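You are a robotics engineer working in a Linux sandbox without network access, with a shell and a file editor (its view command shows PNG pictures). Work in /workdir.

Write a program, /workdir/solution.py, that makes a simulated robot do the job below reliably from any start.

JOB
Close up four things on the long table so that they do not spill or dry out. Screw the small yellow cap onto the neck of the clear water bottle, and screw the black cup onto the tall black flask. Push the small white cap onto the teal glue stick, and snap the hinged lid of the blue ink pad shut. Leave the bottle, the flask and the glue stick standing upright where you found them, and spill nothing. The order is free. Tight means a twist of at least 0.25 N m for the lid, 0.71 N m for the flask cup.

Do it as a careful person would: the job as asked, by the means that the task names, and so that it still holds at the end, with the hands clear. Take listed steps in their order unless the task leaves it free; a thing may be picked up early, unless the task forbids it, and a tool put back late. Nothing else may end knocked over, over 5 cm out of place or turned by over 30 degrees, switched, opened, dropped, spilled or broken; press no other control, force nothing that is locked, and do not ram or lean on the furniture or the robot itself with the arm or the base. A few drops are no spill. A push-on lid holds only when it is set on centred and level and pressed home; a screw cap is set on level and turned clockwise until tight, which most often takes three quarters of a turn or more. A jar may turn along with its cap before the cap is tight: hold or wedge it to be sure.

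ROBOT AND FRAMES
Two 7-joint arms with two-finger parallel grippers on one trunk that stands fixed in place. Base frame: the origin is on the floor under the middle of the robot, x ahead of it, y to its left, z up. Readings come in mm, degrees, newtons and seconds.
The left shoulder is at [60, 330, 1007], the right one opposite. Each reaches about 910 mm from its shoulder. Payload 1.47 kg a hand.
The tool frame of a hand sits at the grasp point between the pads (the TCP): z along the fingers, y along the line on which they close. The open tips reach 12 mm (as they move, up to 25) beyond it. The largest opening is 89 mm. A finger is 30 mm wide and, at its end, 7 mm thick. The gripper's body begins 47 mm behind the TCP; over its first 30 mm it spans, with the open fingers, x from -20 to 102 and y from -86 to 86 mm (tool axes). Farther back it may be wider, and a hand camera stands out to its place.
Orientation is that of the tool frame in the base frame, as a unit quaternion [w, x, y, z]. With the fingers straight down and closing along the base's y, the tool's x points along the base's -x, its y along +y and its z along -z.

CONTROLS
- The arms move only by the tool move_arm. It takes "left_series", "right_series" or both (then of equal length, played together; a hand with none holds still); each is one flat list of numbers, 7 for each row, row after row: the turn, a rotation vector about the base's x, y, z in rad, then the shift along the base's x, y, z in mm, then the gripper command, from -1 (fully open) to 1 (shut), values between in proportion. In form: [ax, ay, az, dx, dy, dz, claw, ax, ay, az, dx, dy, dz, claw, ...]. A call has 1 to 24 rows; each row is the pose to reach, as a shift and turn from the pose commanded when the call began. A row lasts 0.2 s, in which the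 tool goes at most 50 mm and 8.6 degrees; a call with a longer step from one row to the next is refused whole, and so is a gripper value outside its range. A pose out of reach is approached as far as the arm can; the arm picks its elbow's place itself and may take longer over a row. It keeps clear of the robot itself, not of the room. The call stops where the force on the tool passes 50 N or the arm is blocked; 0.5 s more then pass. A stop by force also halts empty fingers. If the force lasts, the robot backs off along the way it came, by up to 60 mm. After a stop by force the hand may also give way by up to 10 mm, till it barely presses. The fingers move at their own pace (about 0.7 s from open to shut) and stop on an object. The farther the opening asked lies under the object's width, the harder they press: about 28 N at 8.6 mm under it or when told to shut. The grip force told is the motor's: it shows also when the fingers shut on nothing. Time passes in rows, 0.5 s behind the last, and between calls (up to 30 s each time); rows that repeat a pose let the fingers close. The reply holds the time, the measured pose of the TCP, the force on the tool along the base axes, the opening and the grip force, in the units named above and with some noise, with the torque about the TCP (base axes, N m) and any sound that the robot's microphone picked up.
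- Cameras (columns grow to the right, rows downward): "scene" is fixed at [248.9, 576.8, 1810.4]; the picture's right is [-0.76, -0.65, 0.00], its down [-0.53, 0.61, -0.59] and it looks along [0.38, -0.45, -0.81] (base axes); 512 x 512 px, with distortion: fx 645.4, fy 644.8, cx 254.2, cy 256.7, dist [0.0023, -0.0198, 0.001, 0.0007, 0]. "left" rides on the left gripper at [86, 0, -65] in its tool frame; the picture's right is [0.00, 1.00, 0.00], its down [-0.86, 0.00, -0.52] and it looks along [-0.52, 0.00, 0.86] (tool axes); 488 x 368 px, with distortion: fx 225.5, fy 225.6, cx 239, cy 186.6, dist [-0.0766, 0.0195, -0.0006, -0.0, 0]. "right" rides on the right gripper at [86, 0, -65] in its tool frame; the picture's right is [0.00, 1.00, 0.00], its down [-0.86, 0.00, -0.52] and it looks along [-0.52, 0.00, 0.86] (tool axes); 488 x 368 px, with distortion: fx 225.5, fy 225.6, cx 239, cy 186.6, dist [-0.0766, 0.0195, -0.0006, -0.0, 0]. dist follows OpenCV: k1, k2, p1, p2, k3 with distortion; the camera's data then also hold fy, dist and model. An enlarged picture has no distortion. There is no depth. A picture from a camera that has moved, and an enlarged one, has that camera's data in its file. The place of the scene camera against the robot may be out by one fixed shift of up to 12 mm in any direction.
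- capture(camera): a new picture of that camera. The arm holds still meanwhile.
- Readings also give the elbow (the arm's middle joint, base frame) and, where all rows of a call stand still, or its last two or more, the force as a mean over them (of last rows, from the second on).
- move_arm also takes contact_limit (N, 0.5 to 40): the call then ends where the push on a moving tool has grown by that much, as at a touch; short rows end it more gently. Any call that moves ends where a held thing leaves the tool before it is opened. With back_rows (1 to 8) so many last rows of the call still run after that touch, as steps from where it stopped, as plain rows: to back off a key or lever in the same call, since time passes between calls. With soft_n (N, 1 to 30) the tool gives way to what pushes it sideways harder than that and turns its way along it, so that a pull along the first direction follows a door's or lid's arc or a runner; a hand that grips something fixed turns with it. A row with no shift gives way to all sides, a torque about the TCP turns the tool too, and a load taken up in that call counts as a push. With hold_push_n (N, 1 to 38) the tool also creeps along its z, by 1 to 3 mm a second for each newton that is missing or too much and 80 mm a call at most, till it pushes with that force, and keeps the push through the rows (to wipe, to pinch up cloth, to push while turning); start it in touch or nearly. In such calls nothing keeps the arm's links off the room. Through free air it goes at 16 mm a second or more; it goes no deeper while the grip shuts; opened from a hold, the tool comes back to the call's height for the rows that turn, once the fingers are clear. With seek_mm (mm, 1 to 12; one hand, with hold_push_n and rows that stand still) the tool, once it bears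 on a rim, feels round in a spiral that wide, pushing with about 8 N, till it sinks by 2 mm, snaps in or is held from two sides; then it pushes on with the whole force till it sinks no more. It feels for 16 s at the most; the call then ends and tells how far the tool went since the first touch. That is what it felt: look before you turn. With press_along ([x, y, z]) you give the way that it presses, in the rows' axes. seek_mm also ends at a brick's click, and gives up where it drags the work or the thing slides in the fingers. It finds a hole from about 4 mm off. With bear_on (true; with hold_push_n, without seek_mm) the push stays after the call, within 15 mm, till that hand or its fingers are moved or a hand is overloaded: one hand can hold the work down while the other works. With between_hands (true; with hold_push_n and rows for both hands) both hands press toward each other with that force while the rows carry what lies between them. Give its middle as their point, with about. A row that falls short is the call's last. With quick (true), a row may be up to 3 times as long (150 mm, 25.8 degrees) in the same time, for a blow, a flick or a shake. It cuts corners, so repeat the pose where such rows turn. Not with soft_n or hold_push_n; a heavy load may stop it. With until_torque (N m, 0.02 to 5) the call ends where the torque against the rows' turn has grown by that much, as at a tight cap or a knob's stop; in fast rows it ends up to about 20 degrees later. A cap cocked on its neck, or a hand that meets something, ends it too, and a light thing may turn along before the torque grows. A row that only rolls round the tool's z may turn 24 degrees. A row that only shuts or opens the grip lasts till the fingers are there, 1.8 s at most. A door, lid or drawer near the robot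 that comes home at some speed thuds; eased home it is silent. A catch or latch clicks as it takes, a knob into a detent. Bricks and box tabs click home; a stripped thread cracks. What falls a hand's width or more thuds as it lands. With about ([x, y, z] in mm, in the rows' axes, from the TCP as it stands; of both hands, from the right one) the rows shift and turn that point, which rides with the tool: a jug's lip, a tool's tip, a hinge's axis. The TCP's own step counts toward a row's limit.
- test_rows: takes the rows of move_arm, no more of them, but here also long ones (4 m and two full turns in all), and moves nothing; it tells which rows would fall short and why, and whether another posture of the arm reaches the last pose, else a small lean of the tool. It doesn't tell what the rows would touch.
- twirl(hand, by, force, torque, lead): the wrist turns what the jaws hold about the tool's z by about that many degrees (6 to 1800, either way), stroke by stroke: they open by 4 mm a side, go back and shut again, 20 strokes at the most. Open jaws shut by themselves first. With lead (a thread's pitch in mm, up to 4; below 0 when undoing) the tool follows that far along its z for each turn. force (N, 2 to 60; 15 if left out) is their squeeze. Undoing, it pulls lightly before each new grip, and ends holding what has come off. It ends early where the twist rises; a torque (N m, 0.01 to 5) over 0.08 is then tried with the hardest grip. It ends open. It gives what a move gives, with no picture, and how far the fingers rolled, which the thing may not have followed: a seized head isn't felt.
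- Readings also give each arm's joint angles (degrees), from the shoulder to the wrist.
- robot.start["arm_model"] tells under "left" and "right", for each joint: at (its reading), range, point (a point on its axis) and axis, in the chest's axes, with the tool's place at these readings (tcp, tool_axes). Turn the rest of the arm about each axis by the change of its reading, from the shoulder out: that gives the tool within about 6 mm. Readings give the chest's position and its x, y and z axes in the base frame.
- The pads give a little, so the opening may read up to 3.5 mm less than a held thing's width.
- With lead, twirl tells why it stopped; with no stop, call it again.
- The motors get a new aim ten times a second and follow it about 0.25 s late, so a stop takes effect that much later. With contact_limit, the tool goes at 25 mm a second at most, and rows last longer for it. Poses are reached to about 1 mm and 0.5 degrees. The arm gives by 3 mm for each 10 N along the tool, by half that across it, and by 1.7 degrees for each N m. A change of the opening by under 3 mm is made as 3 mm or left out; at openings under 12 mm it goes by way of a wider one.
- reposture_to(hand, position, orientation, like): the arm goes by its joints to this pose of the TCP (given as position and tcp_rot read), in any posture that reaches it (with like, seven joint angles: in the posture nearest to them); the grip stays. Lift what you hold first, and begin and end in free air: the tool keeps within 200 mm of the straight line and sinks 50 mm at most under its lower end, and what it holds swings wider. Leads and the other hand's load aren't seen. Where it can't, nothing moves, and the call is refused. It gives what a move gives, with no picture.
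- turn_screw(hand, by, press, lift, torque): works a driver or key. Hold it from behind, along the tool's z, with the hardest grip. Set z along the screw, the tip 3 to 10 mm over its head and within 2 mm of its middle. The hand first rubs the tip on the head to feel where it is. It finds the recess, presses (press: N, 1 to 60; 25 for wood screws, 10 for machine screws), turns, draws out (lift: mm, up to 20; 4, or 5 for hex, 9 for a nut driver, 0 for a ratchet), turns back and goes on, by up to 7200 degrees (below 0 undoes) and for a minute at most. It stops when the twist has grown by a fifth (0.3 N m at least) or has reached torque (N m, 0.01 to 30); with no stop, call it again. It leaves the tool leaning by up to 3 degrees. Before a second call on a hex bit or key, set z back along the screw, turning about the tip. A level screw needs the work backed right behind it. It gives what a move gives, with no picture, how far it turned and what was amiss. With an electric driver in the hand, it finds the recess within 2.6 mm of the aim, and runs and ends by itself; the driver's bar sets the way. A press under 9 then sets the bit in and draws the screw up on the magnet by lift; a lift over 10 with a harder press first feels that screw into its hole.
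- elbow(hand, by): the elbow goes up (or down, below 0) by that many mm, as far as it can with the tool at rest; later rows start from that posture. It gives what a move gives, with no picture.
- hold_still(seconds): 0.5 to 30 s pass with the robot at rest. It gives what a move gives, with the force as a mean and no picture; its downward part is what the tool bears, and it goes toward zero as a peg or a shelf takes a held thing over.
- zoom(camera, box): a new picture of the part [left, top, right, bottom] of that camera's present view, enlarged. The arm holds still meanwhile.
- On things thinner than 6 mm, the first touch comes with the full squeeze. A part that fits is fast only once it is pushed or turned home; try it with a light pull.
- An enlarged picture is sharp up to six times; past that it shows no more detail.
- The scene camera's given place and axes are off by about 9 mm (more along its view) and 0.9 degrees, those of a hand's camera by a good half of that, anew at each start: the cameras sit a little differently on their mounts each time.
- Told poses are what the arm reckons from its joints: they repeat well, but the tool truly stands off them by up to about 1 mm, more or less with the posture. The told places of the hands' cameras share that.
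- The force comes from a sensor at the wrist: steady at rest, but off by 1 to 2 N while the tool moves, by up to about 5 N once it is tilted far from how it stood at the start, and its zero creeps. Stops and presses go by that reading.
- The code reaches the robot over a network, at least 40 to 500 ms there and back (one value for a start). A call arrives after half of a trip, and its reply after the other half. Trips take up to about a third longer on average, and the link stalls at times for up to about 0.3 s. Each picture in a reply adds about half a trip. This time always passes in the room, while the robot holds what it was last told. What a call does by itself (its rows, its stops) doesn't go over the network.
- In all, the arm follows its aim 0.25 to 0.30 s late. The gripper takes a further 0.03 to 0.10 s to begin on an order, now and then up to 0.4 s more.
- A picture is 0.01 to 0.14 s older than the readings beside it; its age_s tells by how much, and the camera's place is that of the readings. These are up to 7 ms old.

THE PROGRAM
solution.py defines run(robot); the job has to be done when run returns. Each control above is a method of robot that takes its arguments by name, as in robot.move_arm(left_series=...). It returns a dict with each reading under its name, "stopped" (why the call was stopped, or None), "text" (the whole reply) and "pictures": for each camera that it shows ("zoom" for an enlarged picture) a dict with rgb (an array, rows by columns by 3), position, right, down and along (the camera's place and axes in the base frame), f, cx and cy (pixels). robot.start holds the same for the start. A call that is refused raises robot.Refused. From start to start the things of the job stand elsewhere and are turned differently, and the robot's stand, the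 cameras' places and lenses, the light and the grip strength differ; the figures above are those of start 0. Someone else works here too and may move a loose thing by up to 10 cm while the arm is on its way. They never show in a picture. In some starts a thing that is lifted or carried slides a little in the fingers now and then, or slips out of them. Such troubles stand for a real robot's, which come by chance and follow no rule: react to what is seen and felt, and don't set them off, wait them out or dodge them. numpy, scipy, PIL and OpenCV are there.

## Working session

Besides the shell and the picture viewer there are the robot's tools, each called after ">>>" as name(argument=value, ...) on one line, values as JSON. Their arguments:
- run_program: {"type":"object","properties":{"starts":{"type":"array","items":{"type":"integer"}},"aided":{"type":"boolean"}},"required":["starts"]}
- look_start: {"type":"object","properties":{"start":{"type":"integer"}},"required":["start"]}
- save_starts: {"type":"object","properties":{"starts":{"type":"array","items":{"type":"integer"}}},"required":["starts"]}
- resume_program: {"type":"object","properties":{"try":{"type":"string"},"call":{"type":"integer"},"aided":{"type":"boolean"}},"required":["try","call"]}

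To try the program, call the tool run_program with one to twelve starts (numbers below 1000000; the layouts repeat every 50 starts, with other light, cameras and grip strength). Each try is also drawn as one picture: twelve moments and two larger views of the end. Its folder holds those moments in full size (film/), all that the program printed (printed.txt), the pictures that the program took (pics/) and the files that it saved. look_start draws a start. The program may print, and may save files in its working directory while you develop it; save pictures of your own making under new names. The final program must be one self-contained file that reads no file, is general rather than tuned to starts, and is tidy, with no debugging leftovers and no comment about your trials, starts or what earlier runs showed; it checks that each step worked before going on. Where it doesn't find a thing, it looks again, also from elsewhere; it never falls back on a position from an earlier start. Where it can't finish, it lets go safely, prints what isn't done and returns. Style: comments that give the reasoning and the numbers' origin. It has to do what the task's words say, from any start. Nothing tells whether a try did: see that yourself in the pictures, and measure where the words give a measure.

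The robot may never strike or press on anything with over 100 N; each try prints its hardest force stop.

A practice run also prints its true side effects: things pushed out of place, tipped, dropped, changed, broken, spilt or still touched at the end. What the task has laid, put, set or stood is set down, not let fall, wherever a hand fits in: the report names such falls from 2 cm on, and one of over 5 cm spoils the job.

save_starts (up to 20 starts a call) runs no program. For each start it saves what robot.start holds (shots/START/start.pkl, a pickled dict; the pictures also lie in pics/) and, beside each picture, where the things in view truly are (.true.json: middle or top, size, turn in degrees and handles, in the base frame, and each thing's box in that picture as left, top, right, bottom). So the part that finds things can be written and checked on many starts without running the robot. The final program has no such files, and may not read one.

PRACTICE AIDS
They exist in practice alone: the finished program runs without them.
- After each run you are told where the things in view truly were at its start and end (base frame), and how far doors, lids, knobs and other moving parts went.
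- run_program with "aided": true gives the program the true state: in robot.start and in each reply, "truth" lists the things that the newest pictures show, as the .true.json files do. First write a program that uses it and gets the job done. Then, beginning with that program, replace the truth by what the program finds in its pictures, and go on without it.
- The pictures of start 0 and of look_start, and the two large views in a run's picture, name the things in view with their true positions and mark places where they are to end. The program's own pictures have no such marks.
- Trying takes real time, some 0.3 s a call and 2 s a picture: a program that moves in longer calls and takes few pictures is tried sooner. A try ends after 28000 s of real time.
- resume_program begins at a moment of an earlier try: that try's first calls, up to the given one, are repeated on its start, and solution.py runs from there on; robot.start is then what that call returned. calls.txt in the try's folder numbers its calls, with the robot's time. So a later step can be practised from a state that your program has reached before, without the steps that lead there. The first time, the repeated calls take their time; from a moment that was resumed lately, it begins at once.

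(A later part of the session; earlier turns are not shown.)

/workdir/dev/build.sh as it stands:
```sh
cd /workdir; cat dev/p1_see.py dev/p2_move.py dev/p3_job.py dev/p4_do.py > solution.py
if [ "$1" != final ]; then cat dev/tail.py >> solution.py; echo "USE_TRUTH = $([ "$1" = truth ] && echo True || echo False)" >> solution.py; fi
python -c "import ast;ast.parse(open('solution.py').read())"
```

```bash
cd /workdir && cat dev/p3_job.py
```

```text
# ---------------------------------------------------------------------------------------------------------- planning

# How each thing is held: the TCP's height over its foot, its width there, the opening to come in with, and the tilts
# to choose from. A tilt gives reach, since it draws the wrist toward the shoulder. Vessels are carried by the top,
# where they hang upright, and with a tilt that keeps the gripper's body off their mouths.
Grip = namedtuple("Grip", "height width opening tilts")
GRIPS = {
    "yellow": Grip(26.8, 31.5, 55, (0, 18)),
    "white": Grip(33, 24.5, 48, (0, 20, 32, 45)),
    "cup": Grip(55, 72.5, OPEN, (0, 18, 32)),
    "bottle": Grip(210, 28, 56, (20, 32, 45)),
    "capped bottle": Grip(215, 31.5, 58, (20, 32, 45)),
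    "flask": Grip(230, 55.5, 82, (20, 32, 45)),
    "capped flask": Grip(242, 72.5, OPEN, (20, 32, 45)),
    "capped glue": Grip(102, 24.5, 48, (0, 20, 32, 45)),
}
FLIP = (58, -32)  # Two tilts a quarter turn apart, at which gripper body and camera still clear the table.

# Each vessel's cap. Heights of the cap's foot: when it meets the rim, when it is set on, and when it is home. Then the
# step by which to feel for the mouth (about its play), and how far above "set on" it still counts as in. For screw
# caps, the twist that the job asks for, the twist to aim at (a safe margin over that), and its growth per degree.
Cap = namedtuple("Cap", "name rim seated home step slack tight aim stiffness")
CAPS = {
    "bottle": Cap("yellow", 213, 206, 203.3, 1.3, 3.0, 0.25, 0.38, 0.015),
    "flask": Cap("cup", 255, 203, 199.2, 1.8, 5.5, 0.71, 0.92, 0.05),
    "glue": Cap("white", 88, 69, 68, 1.0, 6.0, None, None, None),
}

# Friction with the table can't bear these twists, so the other hand steadies the vessel: from the side, half way up,
# and rolled over, so that its camera hangs below, out of the turning hand's way.
HOLD_HEIGHT, HOLD_TILT = 120, 75
HOLD_WIDTH = {"bottle": 61.5, "flask": 74.1}

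# Costs only rank plans. Their unit is about 2 degrees of tilt, or a third of a mm of missing clearance.
Plan = namedtuple("Plan", "cost arm chain joints")  # One arm's chain of poses, from high above on.
Fetch = namedtuple("Fetch", "cost pick put")
Screw = namedtuple("Screw", "cost hold fetch twist")


def grip_of(shape):
    """The grip for a shape. A lying cap is taken just over its axis."""
    grip = GRIPS.get(shape) or GRIPS[shape.split()[1]]
    return grip._replace(height=BULK[shape][0][1] / 2 + 8) if "lying" in shape else grip


def grip_height(shape, tilt):
    """The TCP's height for a grip, raised as needed to keep the 32 mm wide tips 2 mm off the table."""
    grip, tilt = grip_of(shape), np.radians(abs(tilt))
    return max(grip.height, fingertip(grip.width) * np.cos(tilt) + 16 * np.sin(tilt) + 2)


def cap_grip(shape, place, yaw, tilt):
    """A grip on a fallen cap. Steeply tilted fingers are set back a little, so that the cap is between their tips."""
    pose, sine = np.r_[on_table(place, grip_height(shape, tilt)), yaw, tilt, 0], np.sin(np.radians(tilt))
    return shifted(pose, -14 * sine * abs(sine) * outward(pose))


def handling(arm, first, carried, last):
    """The chain for taking a thing at one pose and leaving it at another. From 70 back, the camera sees it well."""
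    start, end = backed(first, 70), backed(last, 70)
    return [arm.above(start), start, first, *carried, last, end, arm.above(end)]


def cheapest(plans):
    return min(filter(None, plans), key=lambda plan: plan.cost, default=None)


def spread(spots, costs, count, apart):
    """The cheapest spots that are some way apart, best first."""
    for _ in range(count):
        if len(spots):
            best = spots[costs.argmin()]
            rest = np.linalg.norm(spots - best, axis=1) >= apart
            spots, costs = spots[rest], costs[rest]
            yield best


class Planner:
    """What is known about the table, and ways to work on it. Planning moves nothing; None means there is no way."""

    def __init__(self, arms):
        self.arms = arms
        self.place, self.found = {}, {}  # Where each thing is now, and where it was first seen.
        self.home = {}  # Where a vessel that was moved has to go back to.
        self.capped, self.shut = set(), set()  # Things that have their cap on, and those checked to be closed.
        self.lie = {}  # The shape of each cap that may have fallen.
        self.failed = []  # First poses of plans that went wrong.

    def shape(self, name):
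        """What a thing should look like now."""
        if name == "pad":
            return "shut pad" if name in self.capped else name
        return "capped " + name if name in self.capped else self.lie.get(name, name)

    def tipped(self, name):
        return self.shape(name).split()[0] in ("lying", "upturned")

    def posts(self, *skip, **moved):
        """The things as obstacles, with some left out or supposed elsewhere. The robot's foot keeps the list filled."""
        posts = [(0, 0, 1, 0, 1)]
        for name, place in {**self.place, **moved}.items():
            if name in skip:
                continue
            if name == "pad":
                parts = [(x, y, 22, 19) for x in (-18, 18) for y in (-38, -13, 13, 38)]
                if name not in self.capped:
                    parts += [(47, y, 13, 85) for y in np.linspace(-46, 46, 7)]
            else:
                parts = [(0, 0, radius, height) for radius, height in BULK[self.lie.get(name, name)]]
            spin = turn(place[2] * UP)[:2, :2]
            posts += [(*(place[:2] + spin @ (x, y)), radius, TABLE, TABLE + height) for x, y, radius, height in parts]
        return np.array(posts, float)

    def inside(self, points, margin, *more):
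        """Whether points are over the table for sure: between places where things stood, give or take a margin."""
        stood = np.array([*self.found.values(), *self.home.values(), *more])[:, None, :2]
        sides = ConvexHull(np.concatenate(stood + [(0, 0), (1, 0), (0, 1)])).equations  # Even one place spans an area.
        return (points @ sides[:, :2].T + sides[:, 2]).max(-1) < margin

    def free_spots(self, name):
        """Places where a thing could be set down with 25 mm around it, and the room at each."""
        spots = np.mgrid[200:900:20.0, -500:600:20.0].reshape(2, -1).T
        spots = spots[self.inside(spots, 10)]
        posts = self.posts(name)
        gaps = (np.linalg.norm(spots[:, None] - posts[:, :2], axis=-1) - posts[:, 2]).min(1) - BULK[name][0][0]
        return np.c_[spots, np.zeros(len(spots))][gaps > 25], gaps[gaps > 25]

    def choose(self, options, balls, posts, need=5):
        """The best of some (cost, arm, chain) that is in reach and clear of the posts.

        Under 30 mm of room costs extra, as do a nearly straight arm and a way in that has failed. The joint angles and
        the forearm take longer to work out, so they are checked only for the best dozen.
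        """
        ranked = []
        for cost, arm, chain in options:
            stretch = max(arm.stretch(pose) for pose in chain)
            space = clearance(chain, balls, posts) if stretch < 638 else -np.inf
            if space > need:
                cost += 3 * max(0, 30 - space) + max(0, arm.stretch(chain[len(chain) // 2]) - 590)
                cost += 60 * sum(np.abs(pose - chain[0]).max() < 8 for pose in self.failed)
                ranked.append(Plan(cost, arm, chain, None))
        for plan in sorted(ranked, key=lambda plan: plan.cost)[:12]:
            joints = plan.arm.postures(densely(plan.chain, 100, 180))
            if joints and room(np.concatenate([plan.arm.forearm(q) for q in joints]), posts) > 15:
                return plan._replace(joints=joints)
        return None

    @staticmethod
    def stances(arm, point, tilts, swerves=(0, 20, 40, 60, 80, 100), roll=0):
        """(cost, pose) at a point: best with the fingers down and the yaw straight away from the shoulder."""
        for tilt, swerve in itertools.product(tilts, {s * a for a in swerves for s in (1, -1)}):
            yield 0.5 * tilt + 0.2 * abs(swerve), np.r_[point, arm.bearing(point) + swerve, tilt, roll]

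    # Caps.

    def pick(self, arm, name, tilt, posts):
        shape = self.shape(name)
        point = on_table(self.place[name], grip_height(shape, tilt))
        options = [(cost, arm, [arm.above(backed(pose, 70)), backed(pose, 70), pose])
                   for cost, pose in self.stances(arm, point, [tilt])]
        return self.choose(options, hand_balls(grip_of(shape).opening), posts)

    def put(self, arm, vessel, place, tilt, posts):
        """Setting a cap on. The hand stops 62 mm short first, from where its camera sees the mouth past the cap."""
        cap, options = CAPS[vessel], []
        for cost, seat in self.stances(arm, on_table(place, cap.home + grip_height(cap.name, tilt)), [tilt]):
            over = shifted(seat, (cap.rim - cap.home + 15) * UP)
            look = shifted(over, 20 * UP - 62 * outward(over))
            options.append((cost, arm, [arm.above(look), look, over, seat, backed(seat, 70)]))
        return self.choose(options, hand_balls(GRIPS[cap.name].opening), posts)

    def fetch(self, arms, vessel, place, posts):
        """Picking a cap up and setting it on, both with the same tilt, so that it stays level."""
        cap, plans = CAPS[vessel].name, []
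        for arm, tilt in itertools.product(arms, GRIPS[cap].tilts):
            if plans and tilt > min(plan.cost for plan in plans):
                continue
            put = self.put(arm, vessel, place, tilt, np.r_[self.posts(cap, vessel), posts])
            pick = put and self.pick(arm, cap, tilt, np.r_[self.posts(cap, **{vessel: place}), posts])
            if pick:
                plans.append(Fetch(pick.cost + put.cost, pick, put))
        return cheapest(plans)

    def lifting(self, arm, start, goal, name, posts):
        """The chain for carrying a cap. It stays low as far as there is room: a cap that falls far rolls far."""
        middle = (on_table(self.place[name], BULK[name][0][1] / 2) - start[:3]) @ orientation(start)
        balls = np.r_[hand_balls(GRIPS[name].width), [[*middle, BULK["lying " + name][0][0]]]]
        options = []
        for lift, share in itertools.product((15, 45), np.arange(0, 0.9, 0.08)):
            low = shifted(start, lift * UP)
            rise = np.r_[(low + share * (goal - low))[:2], low[2], goal[3:] if share else low[3:]]
            if share and not self.inside(rise[:2], 25, self.place[name]):
                continue
            for level in (goal[2], goal[2] + 60, HIGH):
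                chain = [low, rise, arm.above(rise, level), arm.above(goal, level), goal]
                options.append((0.5 * np.linalg.norm((goal - rise)[:2]) + lift + 0.5 * (level - goal[2]), arm, chain))
        plan = self.choose(options, balls, posts, passing_room((start, goal), balls, posts))
        back = backed(start, 70)  # Failing that, out the way the hand came in, and over everything.
        return plan.chain if plan else [shifted(start, 15 * UP), back, arm.above(back), arm.above(goal), goal]

    def push_on(self):
        """Capping the glue stick or, if the cap is on already, taking hold of it to press again."""
        if "glue" in self.capped:
            pick = cheapest(self.pick(arm, "glue", tilt, self.posts("glue"))
                            for arm in self.arms for tilt in GRIPS["capped glue"].tilts)
            return pick and Fetch(pick.cost, pick, None)
        return self.fetch(self.arms, "glue", self.place["glue"], np.zeros((0, 5)))

    def screw_on(self, vessel, place):
        """Closing a vessel at this place. The hand nearer to the cap turns it, fingers down; the other one holds."""
        cap = CAPS[vessel]
        top, holder = sorted(self.arms, key=lambda arm: np.linalg.norm(arm.shoulder[:2] - self.found[cap.name][:2]))
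        seat = np.r_[on_table(place, cap.home + GRIPS[cap.name].height), top.bearing(place), 0, 0]
        if top.stretch(backed(seat, 70)) > 630:
            return None
        options = []
        for cost, pose in self.stances(holder, on_table(place, HOLD_HEIGHT), [HOLD_TILT], (0, 15, 30, 45), 180):
            pose = shifted(pose, -3 * outward(pose))  # The pads' middle is a little past the TCP.
            options.append((cost, holder, [holder.above(backed(pose, 110), HIGH + 30), backed(pose, 110), pose]))
        hold = self.choose(options, hand_balls(OPEN), self.posts(vessel), need=8)
        if not hold:
            return None
        held_by = holder.as_posts(hold.chain[-1], hold.joints[-1])
        chain = [top.above(backed(seat, 70)), backed(seat, 70), seat, turned(seat, 150), seat, turned(seat, -150)]
        twist = self.choose([(0, top, chain)], hand_balls(OPEN), np.r_[self.posts(cap.name, vessel), held_by])
        if not twist or vessel in self.capped:
            return twist and Screw(hold.cost + twist.cost, hold, None, twist)
        fetch = self.fetch([top], vessel, place, held_by)
        return fetch and Screw(hold.cost + fetch.cost + twist.cost, hold, fetch, twist)

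    # Moving vessels.

    def low_path(self, name, goal, lift):
        """A short way over the table, with up to two bends, past whatever is too tall to pass over at this lift."""
        start, radius, count = self.place[name][:2], BULK[name][0][0], 1500
        posts = self.posts(name)
        posts = posts[(posts[:, 4] > TABLE + lift - 12) | (posts[:, 3] == 0)]
        random = np.random.default_rng(0)
        bends = np.array([start, goal[:2]]) + random.normal(size=(count, 2, 2)) * random.uniform(0, 150, (count, 1, 1))
        bends[0] = np.linspace(start, goal[:2], 4)[1:3]  # The first one is straight.
        paths = np.concatenate([np.tile(start, (count, 1, 1)), bends, np.tile(goal[:2], (count, 1, 1))], 1)
        steps = np.diff(paths, axis=1)
        points = (paths[:, :-1, None] + steps[:, :, None] * np.linspace(0, 1, 16)[:, None]).reshape(count, -1, 2)
        gaps = np.linalg.norm(points[:, :, None] - posts[:, :2], axis=-1) - posts[:, 2] - radius
        # Keep 14 mm from each post, or what there is at either end; up to 35 mm are worth a detour.
        spare = (gaps - np.minimum(np.minimum(gaps[0, 0], gaps[0, -1]) - 1, 14)).min((1, 2))
        costs = np.linalg.norm(steps, axis=-1).sum(1) + 6 * np.maximum(0, 35 - gaps.min(2)).mean(1)
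        costs[(spare < 0) | ~self.inside(points, 25, self.place[name]).all(1)] = np.inf
        if np.isinf(costs.min()):
            return None
        return paths[costs.argmin()] if costs.argmin() else paths[0, ::3]

    def carry(self, name, goal):
        """Carrying a vessel, unturned and as low as possible: 15 mm up, else over the small things, else over all."""
        shape = self.shape(name)
        grip = GRIPS[shape]
        for lift in (15, 45, 105):
            path = self.low_path(name, goal, lift)
            if path is None:
                continue
            options = []
            for arm in self.arms:
                farthest = path[np.linalg.norm(path - arm.shoulder[:2], axis=1).argmax()]
                for cost, pose in self.stances(arm, on_table(farthest), grip.tilts, (0, 20, 40, 60)):
                    way = [np.r_[on_table(point, grip_height(shape, pose[4])), pose[3:]] for point in path]
                    chain = handling(arm, way[0], [shifted(p, lift * UP) for p in way], way[-1])
                    options.append((cost + 2 * (lift - 15), arm, chain))
            plan = self.choose(options, hand_balls(grip.opening), self.posts(name))
            if plan:
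                return plan
        return None

    def bring_near(self, vessel):
        """Carrying a vessel to where it can be closed. Both hands work best some 600 mm from the farther shoulder."""
        spots, gaps = self.free_spots(vessel)
        reach = np.max([np.linalg.norm(spots[:, :2] - arm.shoulder[:2], axis=1) for arm in self.arms], 0)
        costs = 0.3 * np.linalg.norm(spots - self.place[vessel], axis=1) + np.abs(reach - 600) - np.minimum(gaps, 80)
        plans = []
        for spot in spread(spots, costs, 40, 30):
            work = self.screw_on(vessel, spot)
            plan = work and self.carry(vessel, spot)
            if plan:
                plans.append(plan._replace(cost=plan.cost + work.cost))
            if len(plans) == 3:
                break
        return cheapest(plans)

    # Fallen caps.

    def cap_grips(self, name, place, tilts, aligned):
        """(cost, arm, pose) for taking a cap; aligned ones have the yaw along the axis of a lying cap."""
        for arm, tilt in itertools.product(self.arms, tilts):
            swerves = (place[2] + np.array([0, 180]) - arm.bearing(place) + 180) % 360 - 180
            for swerve in swerves[np.abs(swerves) < 125] if aligned else np.arange(-100, 101, 20):
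                pose = cap_grip(self.shape(name), place, arm.bearing(place) + swerve, tilt)
                yield 0.2 * abs(swerve) + 0.3 * abs(tilt), arm, pose

    def quarter_turn(self, name, place, aligned):
        """Tipping a cap by a quarter turn on the spot: from upturned to lying, or from lying to standing."""
        options, shape = [], self.shape(name)
        result = name if "lying" in shape else "lying " + name
        for cost, arm, first in self.cap_grips(name, place, FLIP, aligned):
            rising = first[4] < 0  # Then the far end goes up; otherwise the near one, which is the better view.
            if aligned and rising != (np.cos(np.radians(first[3] - place[2])) > 0):
                continue
            held = (on_table(place, BULK[shape][0][1] / 2) - first[:3]) @ orientation(first)
            last = np.r_[on_table(place, BULK[result][0][1] / 2), first[3], sum(FLIP) - first[4], 0]
            last = shifted(last, -orientation(last) @ held)
            level = np.linalg.norm(held) + BULK["lying " + name][0][0] + 8
            carried = [np.r_[on_table(pose, level), pose[3:]] for pose in (first, last)]
            options.append((cost + 30 * rising, arm, handling(arm, first, carried, last)))
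        return self.choose(options, hand_balls(GRIPS[name].opening), self.posts(name), need=10)

    def move_cap(self, name, goal):
        """Carrying a cap as it rests; a lying one ends with its axis along the goal's turn."""
        shape, place = self.shape(name), self.place[name]
        options, lying, posts = [], "lying" in shape, self.posts(name)
        balls = np.r_[hand_balls(GRIPS[name].opening), [[0, 0, 14, BULK["lying " + name][0][0]]]]
        for cost, arm, first in self.cap_grips(name, place, (0, 20, 40, FLIP[0]), lying):
            ahead = arm.bearing(goal)
            yaw = ahead + (goal[2] - ahead + 90) % 180 - 90 if lying else first[3] + ahead - arm.bearing(place)
            last = cap_grip(shape, goal, yaw, first[4])
            for lift in (15, 45, 115):
                carried = shifted(np.array([first, last]), lift * UP)
                if clearance(carried, balls, posts) > passing_room(carried, balls, posts):
                    options.append((cost + lift, arm, handling(arm, first, carried, last)))
        return self.choose(options, balls, posts)

    def recover(self, name):
        """Righting a tipped cap, or first moving it to where there is room for that, or bringing a stray one back."""
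        place, found, tipped = self.place[name], self.found[name], self.tipped(name)
        if tipped and self.inside(place[:2], 20):
            plan = self.quarter_turn(name, place, "lying" in self.shape(name))
            if plan:
                return plan
        spots, gaps = self.free_spots(name)
        far = np.linalg.norm((spots - found)[:, :2], axis=1)
        better = tipped | (far < np.linalg.norm((place - found)[:2]) - 40)
        for spot in spread(spots[better], (0.3 * far - np.minimum(gaps, 100))[better], 15, 60):
            site = tipped and self.quarter_turn(name, spot, False)
            plan = (site or not tipped) and self.move_cap(name, np.r_[spot[:2], site.chain[2][3] if site else 0])
            if plan:
                return plan
        return None

    # The ink pad.

    def sweep(self, arm, aside, angles):
        """The chain by which shut fingers reach behind the lid, draw it forward until it falls, and press its front.

        The corners (behind the pad's middle, over the table) follow the lid's arc about its hinge. They are for the
        fingertips' nearest, lowest edge, and start farther back for tilted fingers, which reach over the lid.
        """
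        place = self.place["pad"]
        back = turn(place[2] * UP)[:, 0]
        pose = np.r_[on_table(place) + aside * np.cross(UP, back), angles]
        axes = orientation(pose)
        half, drop = np.abs(np.array([back, UP]) @ axes[:, :2]) @ (16, 7)
        corners = [(65 + 22 * np.tan(np.radians(pose[4])), 60), (42, 66), (21, 64), (5, 57), (-8, 46), (-30, 36)]
        way = [shifted(pose, (x + half) * back + (z + drop) * UP - fingertip(0) * axes[:, 2]) for x, z in corners]
        look, press = backed(way[0], 100), shifted(way[-1], -18 * UP - (half - 7) * back)  # The shut lid is 18 high.
        return [arm.above(look), look, backed(way[0], 45), *way, shifted(press, 12 * UP), press, backed(press, 100)]

    def snap(self):
        """Shutting the pad: best in its middle, but anywhere along the lid if something stands close."""
        options = [(cost + 0.5 * abs(aside) + 0.1 * abs(roll), arm, self.sweep(arm, aside, pose[3:]))
                   for arm, aside, roll in itertools.product(self.arms, (0, -22, 22, -42, 42), (0, 90, -90))
                   for cost, pose in self.stances(arm, on_table(self.place["pad"]), (0, 18, 32), (0, 30), roll)]
        return self.choose(options, hand_balls(0), self.posts("pad"))
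```

```bash
cd /workdir && cat dev/p4_do.py; echo ------; cat dev/tail.py
```

```text
# ------------------------------------------------------------------------------------------------------------- doing

Step = namedtuple("Step", "cost name action plan")
WORDS = {"pad": "ink pad", "glue": "glue stick", "bottle": "water bottle", "flask": "flask",
         "yellow": "yellow cap", "white": "white cap", "cup": "black cup"}
# Survey scores from which a find is sure: about half of what each thing scores in plain view.
SURE = {"pad": 0.2, "bottle": 0.12, "flask": 0.15, "glue": 0.2, "yellow": 0.25, "white": 0.25, "cup": 0.18}
PATIENCE = 14  # Setbacks after which a thing is given up. One dropped cap can cost three.


class Job(Planner):
    """Carries the plans out."""

    def __init__(self, robot):
        super().__init__([Arm(robot, hand) for hand in ("left", "right")])
        self.robot = robot
        self.setbacks = dict.fromkeys(WORDS, 0)
        self.screwed = dict.fromkeys(HOLD_WIDTH, 0)  # Degrees by which each screw cap has been turned.
        self.tried, self.way_back = [], []  # First poses of all plans; the way back for what is being carried.

    def attempt(self, action, *arguments):
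        """Do something and tell whether it worked."""
        try:
            return action(*arguments) is not False
        except (Trouble, self.robot.Refused) as trouble:
            print(f"Trouble: {trouble}")
            return False

    # Looking.

    def park(self, arm):
        """Go to where the arm is out of the other one's way, and its camera overlooks the table."""
        ahead = np.mean([place[0] for place in self.found.values()] or 600)
        pose = np.array([np.clip(ahead - 200, 340, 460), 390 * arm.side, 1230, -15 * arm.side, 38, 0.0])
        if not arm.parked:
            arm.swing(pose, arm.postures([pose])[0])
            arm.parked = True

    def glances(self):
        """Pairs of views: from the parked hands and then, for as long as more are wanted, from other places."""
        yield [arm.view() for arm in self.arms]
        for x, y, z in ((400, 110, 1230), (540, 330, 1180)):
            views = []
            for arm in self.arms:
                parked = arm.pose
                arm.go(np.array([x, y * arm.side, z, 0, 35, 0]))
                views.append(arm.view())
                arm.go(parked)
            yield views

    def survey(self, views):
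        """Find everything anew. What is missing, faint or not where it was is looked at from more places."""
        last, lay = self.place, dict(self.lie)
        loose = [cap.name for vessel, cap in CAPS.items() if vessel not in self.capped]
        for more in self.glances():
            views = views + more
            self.place, sure = {}, True
            for name in ["pad", *CAPS, *loose]:
                taken = [(place, BULK[name][0][0] + (25 if other == "pad" else BULK[other][0][0] - 8))
                         for other, place in self.place.items()]
                shapes = {self.shape(name)} | ({"standing " + name, "lying " + name} if name in self.lie else set())
                finds = [(*search(shape, views, taken, last.get(name)), shape) for shape in sorted(shapes)]
                place, quality, shape = max(finds, key=lambda found: found[1])
                # Within a survey's error, what a close look or the hand itself has told is the better knowledge.
                same = name in last and np.linalg.norm(place[:2] - last[name][:2]) < (14 if name in self.lie else 8)
                # Only a cap can roll off; the rest stay within the 10 cm by which someone may move them.
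                plausible = name in loose or name not in self.found or self.inside(place[:2], 120)
                if plausible and quality > 0.6 * SURE[name]:
                    self.place[name] = last[name] if same else place
                    if name in self.lie:
                        self.lie[name] = lay[name] if same else shape
                sure &= name in self.place and (same or quality > SURE[name] and len(views) >= 4)
            if sure:
                break
        self.found = {**self.place, **self.found}

    @staticmethod
    def close_up(arm, shape, place, span=14):
        """An enlarged view of a shape and of what lies within the span around it."""
        around = place + [(a * span, b * span, 0) for a in (1, -1) for b in (1, -1)]
        return arm.view(outline(shape, around, arm.eye))

    def locate(self, arm, name, shape):
        """Measure a thing's place to about half a mm. If it is near the picture's edge, look once more."""
        place = self.place[name]
        for _ in range(2):
            before, view = place, self.close_up(arm, shape, place)
            place, _ = fit(shape, view, before)
            if is_there(shape, view, place) and np.linalg.norm((place - before)[:2]) < 10:
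                self.place[name] = place
                return
        raise Trouble(f"the {WORDS[name]} is not where it was")

    def examine(self, arm, name):
        """Measure the place of a cap that may have fallen, and make sure that it rests as the plan supposes."""
        before, expected = self.place[name], self.shape(name)
        quality, shape, place = attitude(name, self.close_up(arm, expected, before, 30), before)
        if quality < 1.6 * SURE[name]:  # From this close, a true cap scores over twice its mark.
            raise Trouble(f"the {WORDS[name]} is not where it was")
        self.lie[name], self.place[name] = shape, place
        if shape != expected or abs(place[2] - before[2]) > 25:
            raise Trouble(f"the {WORDS[name]} is {shape.split()[0]}, otherwise than it seemed")

    def looks_closed(self, arm, name):
        """Compare a thing with its open and its closed outline.

        A shut lid has to win clearly. A capped vessel shares many edges with the open one, so it must only not lose.
        """
        shapes = ("pad", "shut pad") if name == "pad" else (f"{name} top", f"capped {name} top")
        view = self.close_up(arm, shapes[name != "pad"], self.place[name])
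        (_, as_open), (_, as_closed) = (fit(shape, view, self.place[name]) for shape in shapes)
        return as_closed - as_open > (0.15 if name == "pad" else -0.12)

    def find(self, arm, name):
        """The last look from above before a thing is touched. It also notices if someone has moved it."""
        if name in self.capped - self.shut and not self.looks_closed(arm, name):
            self.capped.remove(name)
            raise Trouble(f"the {WORDS[CAPS[name].name]} is not on the {WORDS[name]}")
        if name in self.lie:
            self.examine(arm, name)
        else:
            self.locate(arm, name, self.shape(name) + " top" * (name in CAPS))

    @staticmethod
    def in_hand(arm, name, foot, upright):
        """Look at the held cap. Its foot and the base's axes are given in the tool frame, as they were at the grip."""
        curves = round_outline(OUTLINES[name], ((arm.mount[0] - foot) @ upright)[None]) @ upright.T
        expected = arm.at + (foot + curves) @ arm.axes.T
        view = arm.view(np.array([expected + sign * slide for sign in (1, -1) for slide in np.diag([10, 10, 22])]))
        return fit_held(curves, view, foot, -upright[:, 2])

    # Taking, carrying and leaving.

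    def enter(self, plan, opening):
        """Bring the hand to a plan's second pose, from which it looks."""
        arm = plan.arm
        self.tried.append(plan.chain[0])
        arm.parked = False
        arm.swing(plan.chain[0], plan.joints[0])
        arm.grip(opening)
        arm.check(plan.chain[1:])
        arm.go(plan.chain[1])

    def withdraw(self, arm, level):
        """Back off along the fingers, rise and park. A hand that lies sideways is longer and hangs lower."""
        if arm.parked:
            return
        if arm.at[2] < HIGH - 10:
            arm.move(backed(arm.pose, 110 if arm.sideways else 70), 20)
        arm.go(arm.above(arm.pose, level + 30 * arm.sideways), within=10)
        arm.grip(OPEN)
        self.park(arm)

    @staticmethod
    def close_on(arm, name, width):
        """Shut the fingers and check the width between them, to within what the pads give."""
        arm.grip(0)
        if abs(arm.gap - width) > 3.5:
            gap = arm.gap
            arm.grip(min(OPEN, max(gap, width) + 22))
            raise Trouble(f"the fingers shut to {gap:.0f} mm on the {WORDS[name]}, not {width:.0f}")

    def take(self, plan, name):
        """Grip a thing where a close look finds it. The last 45 mm are slow and end at any touch."""
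        arm, grip, before = plan.arm, grip_of(self.shape(name)), self.place[name]
        self.enter(plan, grip.opening)
        self.find(arm, name)
        moved = self.place[name] - before
        pose = turned(shifted(plan.chain[2], moved * (1, 1, 0)), moved[2])
        arm.go(backed(pose, 45), 20, within=1)
        arm.go(pose, 10, within=0.8, contact_limit=8)
        arm.unladen = arm.force[2]
        self.close_on(arm, name, grip.width)
        arm.load = name

    @staticmethod
    def touch_down(arm, depth, limit=3):
        """Sink slowly until something is felt, and tell if it was. 3 N is just over a moving wrist's error."""
        return arm.move(shifted(arm.pose, -depth * UP), 2.5, contact_limit=limit)

    def let_go(self, arm):
        arm.grip(grip_of(self.shape(arm.load)).opening)
        arm.load = None

    @staticmethod
    def bear(arm, path):
        """Carry a vessel in legs of 25 mm, and feel after each that it still hangs free.

        One that has slid down in the fingers drags its foot and tips. Then the wrist bears less of its weight (4 N and
        more) and feels a torque of about 0.5 N m. Going back half a leg leaves it within 3 degrees of upright.
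        """
        before, torque, least = arm.pose, arm.torque, max(2, arm.unladen - arm.force[2] - 1.5)
        for pose in densely(path, 25, 90):
            arm.go(pose, 9, within=15)  # A miss isn't mended here: that would press a dragging foot down harder.
            if arm.unladen - arm.force[2] < least or np.linalg.norm(arm.torque - torque) > 0.2:
                arm.move(shifted(arm.pose, (before - pose)[:3] / 2), 5)
                raise Trouble(f"the {WORDS[arm.load]} no longer hangs free")
            before = pose

    def shift(self, plan, name):
        """Take a thing, carry it along the plan and set it down by feel."""
        arm, lifted = plan.arm, plan.chain[3:-3]
        self.take(plan, name)
        if name in CAPS:
            self.home.setdefault(name, self.place[name])
        arm.go(np.r_[arm.at[:2], lifted[0][2:]], 4)
        if name in CAPS:
            self.bear(arm, [arm.pose, *lifted[1:]])
        else:
            arm.go(lifted[1], 12)
        self.place[name] = np.r_[arm.at[:2], 0]
        if not self.touch_down(arm, arm.at[2] - plan.chain[-3][2] + 25):  # It may have slid up in the fingers.
            self.way_back = lifted[::-1]
            raise Trouble(f"the {WORDS[name]} did not meet the table")
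        self.let_go(arm)

    def shift_cap(self, plan, vessel):
        """Move or tip a vessel's cap, and note how that leaves it."""
        name, first, last = CAPS[vessel].name, plan.chain[2], plan.chain[-3]
        shape = self.lie.setdefault(name, "standing " + name)
        spin = orientation(last) @ orientation(first).T
        top = spin @ resting(shape, self.place[name][None])[1][0, :, 2]
        middle = last[:3] + spin @ (on_table(self.place[name], BULK[shape][0][1] / 2) - first[:3])
        self.shift(plan, name)
        self.lie[name] = f"{('upturned', 'lying', 'standing')[round(top[2]) + 1]} {name}"
        self.place[name] = np.r_[middle[:2], np.degrees(np.arctan2(top[1], top[0])) * (abs(top[2]) < 0.5)]

    def put_down(self, arm):
        """Bring what the hand still holds onto the table; if there may be none below, back the way it came."""
        if arm.load and arm.gap > 8:
            if self.way_back and arm.load in self.place:
                arm.go(np.r_[arm.at[:2], max(arm.at[2], self.way_back[0][2]), arm.angles], 8)
                for pose in self.way_back:
                    arm.go(pose, 20)
            self.touch_down(arm, 125)  # More than the highest lift.

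    def clear_away(self):
        """Leave everything standing and park both hands, the steadying one last, however a step has ended."""
        for arm in sorted(self.arms, key=lambda arm: arm.sideways):
            if not self.attempt(self.put_down, arm):
                self.touch_down(arm, arm.at[2] - TABLE)
            if arm.load:
                self.let_go(arm)
            elif arm.sideways:
                arm.grip(OPEN)
            for more in (0, 30, 60, 90):
                if self.attempt(self.withdraw, arm, HIGH + more):
                    break
        self.way_back = []
        if not all(arm.parked for arm in self.arms):
            raise Trouble("an arm cannot get clear")

    # Closing.

    def feel_in(self, arm, pose, cap, foot):
        """Lower a cap from 4 mm over the rim, and tell whether it went in.

        If it stops high, it has caught on one side. A press of some 6 N either takes it past that, or tells the side
        by the torque about the cap's foot. Then the next go is a step toward that side.
        """
        seat = pose[2] - (cap.rim + 4 - cap.seated)
        arm.go(shifted(pose, 11 * UP), 15)
        arm.go(pose, 5, within=0.5)
        rest = arm.force[2]
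        for _ in range(6):
            if not self.touch_down(arm, arm.at[2] - seat + 8) or arm.gap < 8:
                return False
            if arm.at[2] < seat + cap.slack:
                return True
            arm.nudge(-4.5 * UP)
            pressed = arm.feel()
            if pressed[0, 2] - rest > 2.5:
                arm.nudge(7 * UP)
                force, torque = pressed - arm.feel()
                caught = np.cross(UP, 1000 * torque - np.cross(arm.axes @ foot, force))
                arm.go(np.r_[arm.at[:2], pose[2:]], 5)
                pose = shifted(pose, cap.step * unit(caught))
                arm.go(pose, 5, within=0.5)
        return False

    def set_on(self, fetch, vessel):
        """Fetch a cap and set it on its vessel, level and centred. Gives the place of its foot.

        Mouth and cap are measured by the same camera from the same pose, so most of its errors cancel.
        """
        arm, cap = fetch.pick.arm, CAPS[vessel]
        self.take(fetch.pick, cap.name)
        foot, upright = (on_table(self.place[cap.name]) - arm.at) @ arm.axes * (1, 0, 1), arm.axes.T
        _, look, over, _, _ = fetch.put.chain
        holders = [other.as_posts(other.pose, other.joints) for other in self.arms if other.sideways]
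        chain = self.lifting(arm, arm.pose, look, cap.name, np.concatenate([self.posts(cap.name), *holders]))
        arm.check(chain)
        for pose in chain:
            arm.go(pose, 25 if self.way_back else 5)
            self.way_back.insert(0, pose)
        for _ in range(3):
            self.find(arm, vessel)
            held, lean = self.in_hand(arm, cap.name, foot, upright)
< truncated lines 301-409 >
        grip, twist = GRIPS[cap.name], 0
        for _ in range(5):
            sunk = (cap.seated - cap.home) * min(self.screwed[vessel] / 300, 1)
            pose = np.r_[on_table(axis, cap.seated - sunk + grip.height), arm.bearing(axis), 0, 0]
            arm.go(pose)
            arm.go(turned(pose, 163 - arm.side * arm.joints[6]), within=0.6)
            rest = arm.feel()[1, 2]
            self.close_on(arm, cap.name, grip.width)
            arm.load, left, push = cap.name, 325, 5
            while left > 12 and twist < 0.25 * cap.aim:
                left -= self.stroke(arm, min(left, 120), 6, push, until_torque=0.3 * cap.aim)
                twist = max(abs(arm.torque[2] - rest), 0.3 * cap.aim * bool(arm.reply["stopped"]))
            for _ in range(12):
                if left < 0:
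                    break
                left -= self.stroke(arm, np.clip((cap.aim - twist) / cap.stiffness / 2 + 1, 2, 10), 2, push)
                before, twist = twist, arm.torque[2] - rest
                if twist > cap.aim:
                    break
                if twist < before + 0.02:  # No gain: bear down harder, as one does when the fingers slip.
                    push = min(push + 5, 20)
            self.screwed[vessel] += 325 - left
            if twist > cap.tight and self.screwed[vessel] < 150:  # Firm after half the thread means cocked, not tight.
                print(f"The {WORDS[cap.name]} binds too early: turning it back.")
                self.screwed[vessel] += self.stroke(arm, left - 325, 5, 2)
                twist = 0
            self.let_go(arm)
            arm.nudge(push / 1.3 * UP)  # Take back what the push had bent the arm by.
            if twist > 1.1 * cap.tight:
                return twist
        raise Trouble(f"the {WORDS[cap.name]} does not get tight")

    def close_screw(self, plan, vessel):
        """Steady a vessel with one hand; with the other, set its cap on unless it is there already, and tighten it."""
        arm, cap = plan.twist.arm, CAPS[vessel]
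        self.steady(plan.hold, vessel)
        if plan.fetch:
            axis = self.set_on(plan.fetch, vessel)
            self.let_go(arm)
        else:
            self.enter(plan.twist, GRIPS[cap.name].opening)
            self.find(arm, vessel)
            axis = self.place[vessel]
            arm.go(np.r_[axis[:2], arm.pose[2:]])
        twist = self.tighten(arm, vessel, axis)
        print(f"The {WORDS[cap.name]} is on the {WORDS[vessel]}, tight with {twist:.2f} N m.")
        self.shut.add(vessel)

    # Deciding what comes next.

    def wanted(self, name):
        """Whether a thing is still to be closed, and all that it takes has been found."""
        ready = name == "pad" or name in self.capped or CAPS[name].name in self.place
        return name in self.place and ready and name not in self.shut and self.setbacks[name] < PATIENCE

    def closing(self, name):
        """The next step toward closing a thing: closing it, else bringing it near, else recovering its cap."""
        if not self.wanted(name):
            return None
        if name == "pad":
            plan = self.snap()
            return plan and Step(plan.cost, name, self.close_pad, plan)
        cap = CAPS[name].name
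        if cap not in self.place or not self.tipped(cap):
            here = self.push_on() if name == "glue" else self.screw_on(name, self.place[name])
            # Screwing costs up to 130 with all the room it needs; then moving the vessel can gain nothing.
            stays = name == "glue" or here and (here.cost < 130 or name in self.home)
            plan = cheapest([here, None if stays else self.bring_near(name)])
            if plan:
                action = self.shift if plan is not here else self.close_glue if name == "glue" else self.close_screw
                return Step(plan.cost, name, action, plan)
        plan = cap in self.place and self.recover(cap)
        return Step(plan.cost, name, self.shift_cap, plan) if plan else None

    def supposing(self, vessel, place, name):
        """What the next step for a thing would cost if a vessel stood at this place."""
        now, self.place[vessel] = self.place[vessel], place
        step = self.closing(name)
        self.place[vessel] = now
        return step.cost if step else np.inf

    def moving(self, vessel, place):
        """The step of carrying a vessel. It outlasts the patience for closing, so that the vessel still goes back."""
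        plan = self.setbacks[vessel] < PATIENCE + 6 and self.carry(vessel, place)
        return plan and Step(plan.cost, vessel, self.shift, plan)

    def with_room(self, name):
        """The next step for a thing or a cap that is hemmed in: moving a tall vessel away, if that helps enough."""
        step = self.closing(name)
        cost = step.cost if step else np.inf
        if not self.wanted(name) or cost < 120 or step and name in HOLD_WIDTH:
            return step
        needs = [self.place[n] for n in (name, name in CAPS and CAPS[name].name) if n in self.place]
        for vessel in [v for v in HOLD_WIDTH if v in self.place]:
            spots, gaps = self.free_spots(vessel)
            far = np.min([np.linalg.norm(spots - need, axis=1) for need in needs], 0)
            way = np.linalg.norm(spots - self.place[vessel], axis=1)
            for spot in spread(spots, 0.3 * way - np.minimum(far, 260) - np.minimum(gaps, 80), 3, 80):
                aside = self.supposing(vessel, spot, name) + 70 < cost and self.moving(vessel, spot)
                if aside:
                    self.setbacks[name] += 1
                    return aside
        return step

    def next_step(self):
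        """What to do now, or None.

        The pad and the glue stick come first if they are in the open, which makes room. While a vessel is away from
        its place, it is closed, and so is whatever it would be in the way of; then it goes back. The rest follows.
        """
        small = cheapest(map(self.closing, ("pad", "glue")))
        if small and small.cost < 55:
            return small
        away = [(vessel, home) for vessel, home in self.home.items() if vessel in self.place]
        for vessel, home in away:
            for name in sorted(("pad", *CAPS), key=vessel.__ne__):
                step = self.closing(name)
                slack = 100 if name in HOLD_WIDTH else 5  # Having two vessels away at once must gain much.
                if step and (name == vessel or step.cost + slack < self.supposing(vessel, home, name)):
                    return step
        steps = itertools.chain(itertools.starmap(self.moving, reversed(away)),
                                map(self.closing, HOLD_WIDTH), map(self.with_room, ("pad", *CAPS)))
        return next(filter(None, steps), None)

    def work(self):
        views = [view for arm in self.arms for view in arm.calibrate()]
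        self.clear_away()
        for _ in range(80):  # With no setback, the job takes four to ten steps.
            self.survey(views)
            views = []
            self.home = {vessel: home for vessel, home in self.home.items()
                         if vessel not in self.place or np.linalg.norm(self.place[vessel] - home) > 15}
            step = self.next_step()
            if step is None:
                return
            if not self.attempt(step.action, step.plan, step.name):
                self.setbacks[step.name] += 1
                self.failed += self.tried[-1:]
                if step.name in CAPS:  # From now on, its cap isn't taken to be standing without a look.
                    self.lie.setdefault(CAPS[step.name].name, "standing " + CAPS[step.name].name)
            self.clear_away()


def run(robot):
    job = Job(robot)
    job.attempt(job.work)
    undone = [f"the {WORDS[name]} is not closed" for name in ("pad", *CAPS) if name not in job.shut]
    undone += [f"the {WORDS[name]} is not seen standing" for name in CAPS if name not in job.place]
    undone += [f"the {WORDS[name]} is not back in its place" for name in job.home]
    print("Not done: " + "; ".join(undone) + "." if undone else "All four are closed and in their places.")
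------


# ---- development only ----
import pickle, time, traceback
LOG = []
TN = {'water bottle': 'bottle', 'vacuum flask': 'flask', 'glue stick': 'glue', 'ink pad': 'pad', 'glue stick cap': 'white', 'lid': 'yellow'}
TRUE = {}
def note(reply):
    for t in reply.get('truth', []) or []:
        n = TN.get(t['name'], 'cup' if 'cup' in t['name'] else t['name'])
        TRUE[n] = t
class Spy:
    def __init__(s, r): s.r, s.start, s.Refused, s.n, s.t = r, r.start, r.Refused, 0, 0; note(r.start)
    def __getattr__(s, k):
        def f(**kw):
            s.n += 1; rep = getattr(s.r, k)(**kw); note(rep); s.t = rep.get('time', s.t)
            if rep.get('stopped') and 'as much as was asked' not in rep['stopped'] and 'amount asked' not in rep['stopped'] or rep.get('heard'):
                print(f"  #{s.n} {k} stopped={str(rep.get('stopped'))[:150]} heard={rep.get('heard')}")
            return rep
        return f
def tr(n):
    t = TRUE.get(n)
    return np.array(t['centre'], float) if t else np.full(3, np.nan)
def r1(x): return np.round(np.asarray(x, float), 1).tolist()
_search, _climb = search, climb
LAST = {}
def search(shape, views, taken, last):
    p, q = _search(shape, views, taken, last); n = 'pad' if 'pad' in shape else shape.split()[-1]
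    LAST.setdefault('s', []).append(f"{shape if shape.split()[0] in LIES else n} {q:.2f}" + (f"({np.linalg.norm(p[:2] - tr(n)[:2]):.0f})" if n in TRUE else f"{p[:2].astype(int).tolist()}"))
    if USE_TRUTH and n in TRUE: return np.r_[tr(n)[:2], 0], 1
    return p, q
def climb(*a, **k):
    b, q = _climb(*a, **k); LAST['c'] = (b, q)
    if LAST.pop('force', None) and USE_TRUTH and LAST['name'] in TRUE: return np.r_[tr(LAST['name'])[:2], 0], 1
    return b, q
def wrap(cls, name, after):
    f = getattr(cls, name)
    if isinstance(cls.__dict__.get(name), staticmethod): f = (lambda h: lambda self, *a, **k: h(*a, **k))(f)
    def g(self, *a, **k):
        try: out = f(self, *a, **k)
        except Exception as e: after(self, e, *a); raise
        after(self, out, *a); return out
    setattr(cls, name, g)
_view = Arm.view
def view(self, *a):
    v = _view(self, *a); LAST['v'] = v
    LOG.append(dict(n=self.robot.n, hand=self.hand, pic=v.picture, mount=self.mount, true=dict(TRUE), tag=LAST.pop('tag', None))); return v
Arm.view = view
_locate = Job.locate
def locate(self, arm, name, shape, *a):
    LAST.update(name=name, tag=('locate', name, shape, self.place[name])); p0 = self.place[name]
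    try: return _locate(self, arm, name, shape, *a)
    finally: b, q = LAST['c']; print(f"  #{self.robot.n} {arm.hand[0]} locate {shape} q{q:.2f} moved{r1(b - p0)} err{r1(b[:2] - tr(name)[:2])}")
Job.locate = locate
_ex = Job.examine
def examine(self, arm, name):
    LAST['tag'] = ('examine', name, self.shape(name), self.place[name]); p0, s0 = self.place[name], self.shape(name)
    try: return _ex(self, arm, name)
    finally: print(f"  #{self.robot.n} {arm.hand[0]} examine {s0} {r1(p0)} -> {self.shape(name)} {r1(self.place[name])} q{LAST['a']:.2f} true {r1(tr(name))} {TRUE.get(name, {}).get('tilt')}")
Job.examine = examine
_att = attitude
def attitude(*a):
    o = _att(*a); LAST['a'] = o[0]; return o
wrap(Job, 'looks_closed', lambda s, o, arm, n: print(f"  #{s.robot.n} looks_closed {n} {o}"))
wrap(Planner, 'lifting', lambda s, o, *a: print('  lifting', [r1(p[:4].round()) for p in o]))
_inh = Job.in_hand
def in_hand(self, arm, name, foot, upright):
    LAST['tag'] = ('held', name, foot, upright)
    b = _inh(arm, name, foot, upright); t = TRUE.get(name); q = LAST['c'][1]; b = np.r_[b[0], b[1]]
    print(f"  #{self.robot.n} in_hand {name} q{q:.2f} foot{r1(foot)} d{r1(b - np.r_[foot, 0])}", t and (r1((tr(name) - arm.at) @ arm.axes), t['tilt'])); return b[:3], b[3]
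Job.in_hand = in_hand
def _s(self, out, *a): print(f"#{self.robot.n} t{self.robot.t:.0f} survey", ' '.join(LAST.pop('s', [])))
wrap(Job, 'survey', _s)
def desc(p):
    if p is None: return '-'
    if isinstance(p, Plan): return f"{p.arm.hand[0]}{r1(p.chain[2][3:])}"
    return ' '.join(desc(x) for x in p[1:])
wrap(Job, 'next_step', lambda s, o: isinstance(o, tuple) and print(f"STEP {o.name} {o.action.__name__} cost {o.cost:.0f} {desc(o.plan)} n{len(getattr(o.plan, 'chain', []))}"))
wrap(Arm, 'calibrate', lambda s, o: print('cal', s.hand, r1(s.mount[0] - CAMERA_AT), np.degrees(Rotation.from_matrix(s.mount[1] @ CAMERA_AXES.T).as_rotvec()).round(2), round(LAST['c'][1], 2)))
wrap(Job, 'close_on', lambda s, o, arm, n, w: print(f"  #{s.robot.n} grip {n} gap {arm.gap} f{arm.reply[arm.hand + '_finger_force']} F{r1(arm.force)}"))
wrap(Job, 'touch_down', lambda s, o, arm, *a: print(f"  #{s.robot.n} touch {bool(o)} at{r1(arm.at)} F{r1(arm.force)}"))
wrap(Job, 'press', lambda s, o, arm, *a: print(f"  #{s.robot.n} press {o} at{r1(arm.at)} F{r1(arm.force)}"))
wrap(Job, 'stroke', lambda s, o, arm, d, st, push: print(f"  #{s.robot.n} stroke {d:.0f}->{o if isinstance(o, Exception) else round(o)} push{push} z{arm.at[2]:.1f} T{arm.torque[2]:.2f} F{r1(arm.force)} j7 {arm.joints[6]:.0f}"))
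_bear = Job.bear
def bear(self, arm, path):
    go, rec = arm.go, [np.r_[arm.force, arm.torque]]
    def g(*a, **k): go(*a, **k); rec.append(np.r_[arm.force, arm.torque])
    arm.go = g
    try: _bear(arm, path)
    finally:
        del arm.go; rec = np.array(rec); d = rec - rec[0]
        print(f"  #{self.robot.n} bear F0 {rec[0].round(2).tolist()} dFz {d[1:, 2].round(1).tolist()} dT {np.linalg.norm(d[1:, 3:], axis=1).round(2).tolist()}")
Job.bear = bear
_run = run
def run(robot):
    t0 = time.process_time()
    try: _run(Spy(robot))
    except Exception: print(traceback.format_exc())
    print('cpu', round(time.process_time() - t0))
    pickle.dump(LOG, open('log.pkl', 'wb')); print(' ' * 3000)
_fi = Job.feel_in
def feel_in(self, arm, pose, cap, foot):
    v = [k for k, c in CAPS.items() if c is cap][0]
    print(f"  #{self.robot.n} feel_in {cap.name} aim-true {r1((pose[:3] + orientation(pose) @ foot - tr(v))[:2])} yaw {pose[3]:.0f} tilt {pose[4]:.0f}")
    td, feel, F = self.touch_down, arm.feel, []
    def t(*a):
        p0 = arm.at + arm.axes @ foot; o = td(*a); p = arm.at + arm.axes @ foot
        print(f"     from {r1(p0[:2] - self.place[v][:2])} to {r1(p[:2] - self.place[v][:2])} z {p[2] - TABLE:.1f} F{r1(arm.force)}"); return o
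    def f():
        F.append(feel())
        print(f"       Fz {F[-1][0, 2]:.1f} z {(arm.at + arm.axes @ foot)[2] - TABLE:.1f}")
        if len(F) > 1 and F[-2][0, 2] - F[-1][0, 2] > 2:
            fo, to = F[-2] - F[-1]; print('       F', r1(fo), 'at', r1(np.cross(UP, 1000 * to - np.cross(arm.axes @ foot, fo))[:2] / max(fo[2], .1)))
        return F[-1]
    self.touch_down, arm.feel = t, f
    try: return _fi(self, arm, pose, cap, foot)
    finally: del self.touch_down, arm.feel
Job.feel_in = feel_in
```

```bash
cd /workdir && sed -n 295,415p dev/p4_do.py; bash dev/build.sh final; awk 'length>120' solution.py; grep -n -i -E "start [0-9]|trial|earlier run|pickle|open\(|USE_TRUTH" solution.py; wc solution.py; python -m pyflakes solution.py 2>/dev/null; cp solution.py dev/sol_042.py
```

```text
        for pose in chain:
            arm.go(pose, 25 if self.way_back else 5)
            self.way_back.insert(0, pose)
        for _ in range(3):
            self.find(arm, vessel)
            held, lean = self.in_hand(arm, cap.name, foot, upright)
            if fingertip(arm.gap) - held[2] > 7:  # The tips would land on the vessel before the cap is in.
                raise Trouble(f"the {WORDS[cap.name]} has slid too far up between the fingers")
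            pose = over + (0, 0, 0, 0, lean * (abs(lean) > 2), 0)  # A smaller lean is within the picture's error.
            pose[:3] = on_table(self.place[vessel], cap.rim + 4) - orientation(pose) @ held
            seated = self.attempt(self.feel_in, arm, pose, cap, held)
            if seated and cap.rim - cap.seated < 25:  # A slide since the look could have faked so short a way in.
                held, _ = self.in_hand(arm, cap.name, foot, upright)
                seated = (arm.at + arm.axes @ held)[2] < TABLE + cap.seated + cap.slack
            if seated or arm.gap < 8:  # A cap lost here may have dropped into place; the next look will tell.
                self.capped.add(vessel)
                del self.place[cap.name]
                if not seated:
                    raise Trouble(f"the {WORDS[cap.name]} slipped out over the {WORDS[vessel]}")
                return arm.at + arm.axes @ held
            arm.go(np.r_[arm.at[:2], pose[2] + 11, pose[3:]], 8)
            arm.go(look, 20)
        raise Trouble(f"the {WORDS[cap.name]} does not go onto the {WORDS[vessel]}")

    @staticmethod
    def press(arm, rest, force):
        """Push down in steps of about 4 N until a snap is heard or this force is reached, then ease off.

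        Gives the lowest height and whether it snapped. With neither, the height is infinite: no catch is 8 mm deep.
        """
        start = arm.at[2]
        for _ in range(20):
            arm.nudge(-2.5 * UP)
            reached, lowest = arm.force[2] - rest, arm.at[2]
            snapped = "snap" in arm.reply.get("heard", "")
            if snapped or reached > force or start - lowest > 8:
                break
        arm.nudge(max(reached, 0) / 1.5 * UP)
        return lowest if snapped or reached > force else np.inf, snapped

    def close_glue(self, fetch, name):
        """Push the white cap on. It snaps at about 10 N, and the table backs the stick.

        Without the sound, only a firm press from a fresh grip counts: the fingertips may have borne the first one.
        """
        arm = fetch.pick.arm
        if fetch.put:
            self.set_on(fetch, name)
        else:
            self.take(fetch.pick, name)
        lowest, snapped = self.press(arm, arm.force[2], 28)
        self.let_go(arm)
        self.place[name] = np.r_[arm.at[:2], 0]
        arm.go(backed(arm.pose, 70), 10)
        self.find(arm, name)
        if not snapped and (fetch.put or lowest == np.inf):
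            raise Trouble("the white cap did not snap home")
        print("The white cap is pressed home on the glue stick.")
        self.shut.add(name)

    def close_pad(self, plan, name):
        """Draw the lid forward and press it home, then check its height and its look."""
        arm, before = plan.arm, self.place[name]
        self.enter(plan, 0)
        self.find(arm, name)
        spin = turn((self.place[name] - before) * UP)
        chain = [np.r_[on_table(self.place[name]) + spin @ (pose[:3] - on_table(before)), pose[3:]]
                 for pose in plan.chain]
        arm.go(chain[2], 20)
        for pose in chain[3:-2]:
            arm.go(pose, 8, contact_limit=10)
        rest = arm.force[2]
        self.touch_down(arm, 20, 5)
        high = self.press(arm, rest, 18)[0] - chain[-2][2]
        arm.go(chain[-1], 15)
        if not self.looks_closed(arm, name) or high > 2:
            raise Trouble("the lid of the ink pad is not pressed home")
        print("The lid of the ink pad is shut.")
        self.capped.add(name)
        self.shut.add(name)

    def steady(self, plan, vessel):
        """Take hold of a vessel from the side.

        That view tells well where it is sideways, which the fingers need, but hardly how far: the clear bottle seems
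        some 7 mm farther than it is. So the distance is only checked, and kept from the survey.
        """
        arm, before = plan.arm, self.place[vessel]
        self.enter(plan, OPEN)
        self.locate(arm, vessel, vessel + " side")
        ahead = outward(plan.chain[2])
        farther = (self.place[vessel] - before) @ ahead
        if not -8 < farther < 22:
            raise Trouble(f"the {WORDS[vessel]} is not where it was")
        self.place[vessel] = self.place[vessel] - farther * ahead
        pose = shifted(plan.chain[2], self.place[vessel] - before)
        arm.go(backed(pose, 60), 20, within=1)
        arm.go(pose, 10, within=0.8, contact_limit=6)
        self.close_on(arm, vessel, HOLD_WIDTH[vessel])

    @staticmethod
    def stroke(arm, degrees, step, push, **options):
        """Turn clockwise, pushing down so that the hand follows the thread; tells how far it turned."""
        poses = [turned(arm.pose, -a) for a in np.linspace(0, degrees, int(np.ceil(abs(degrees) / step)) + 1)[1:]]
        before = arm.angles[0]
        arm.follow(np.array(poses), hold_push_n=push, press_along=[0, 0, -1], **options)
        return before - arm.angles[0]

    def tighten(self, arm, vessel, axis):
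        """Screw a cap down until the wrist, at rest, measures the twist aimed at. Gives that twist.

        Each grip starts with the wrist wound back, which allows 325 degrees; either thread takes about 300. The turn
        is quick until the twist starts to rise and then goes in steps, because a stop by torque comes late.
        """
        cap = CAPS[vessel]
        grip, twist = GRIPS[cap.name], 0
        for _ in range(5):
            sunk = (cap.seated - cap.home) * min(self.screwed[vessel] / 300, 1)
            pose = np.r_[on_table(axis, cap.seated - sunk + grip.height), arm.bearing(axis), 0, 0]
            arm.go(pose)
            arm.go(turned(pose, 163 - arm.side * arm.joints[6]), within=0.6)
 1664 11403 87484 solution.py
```

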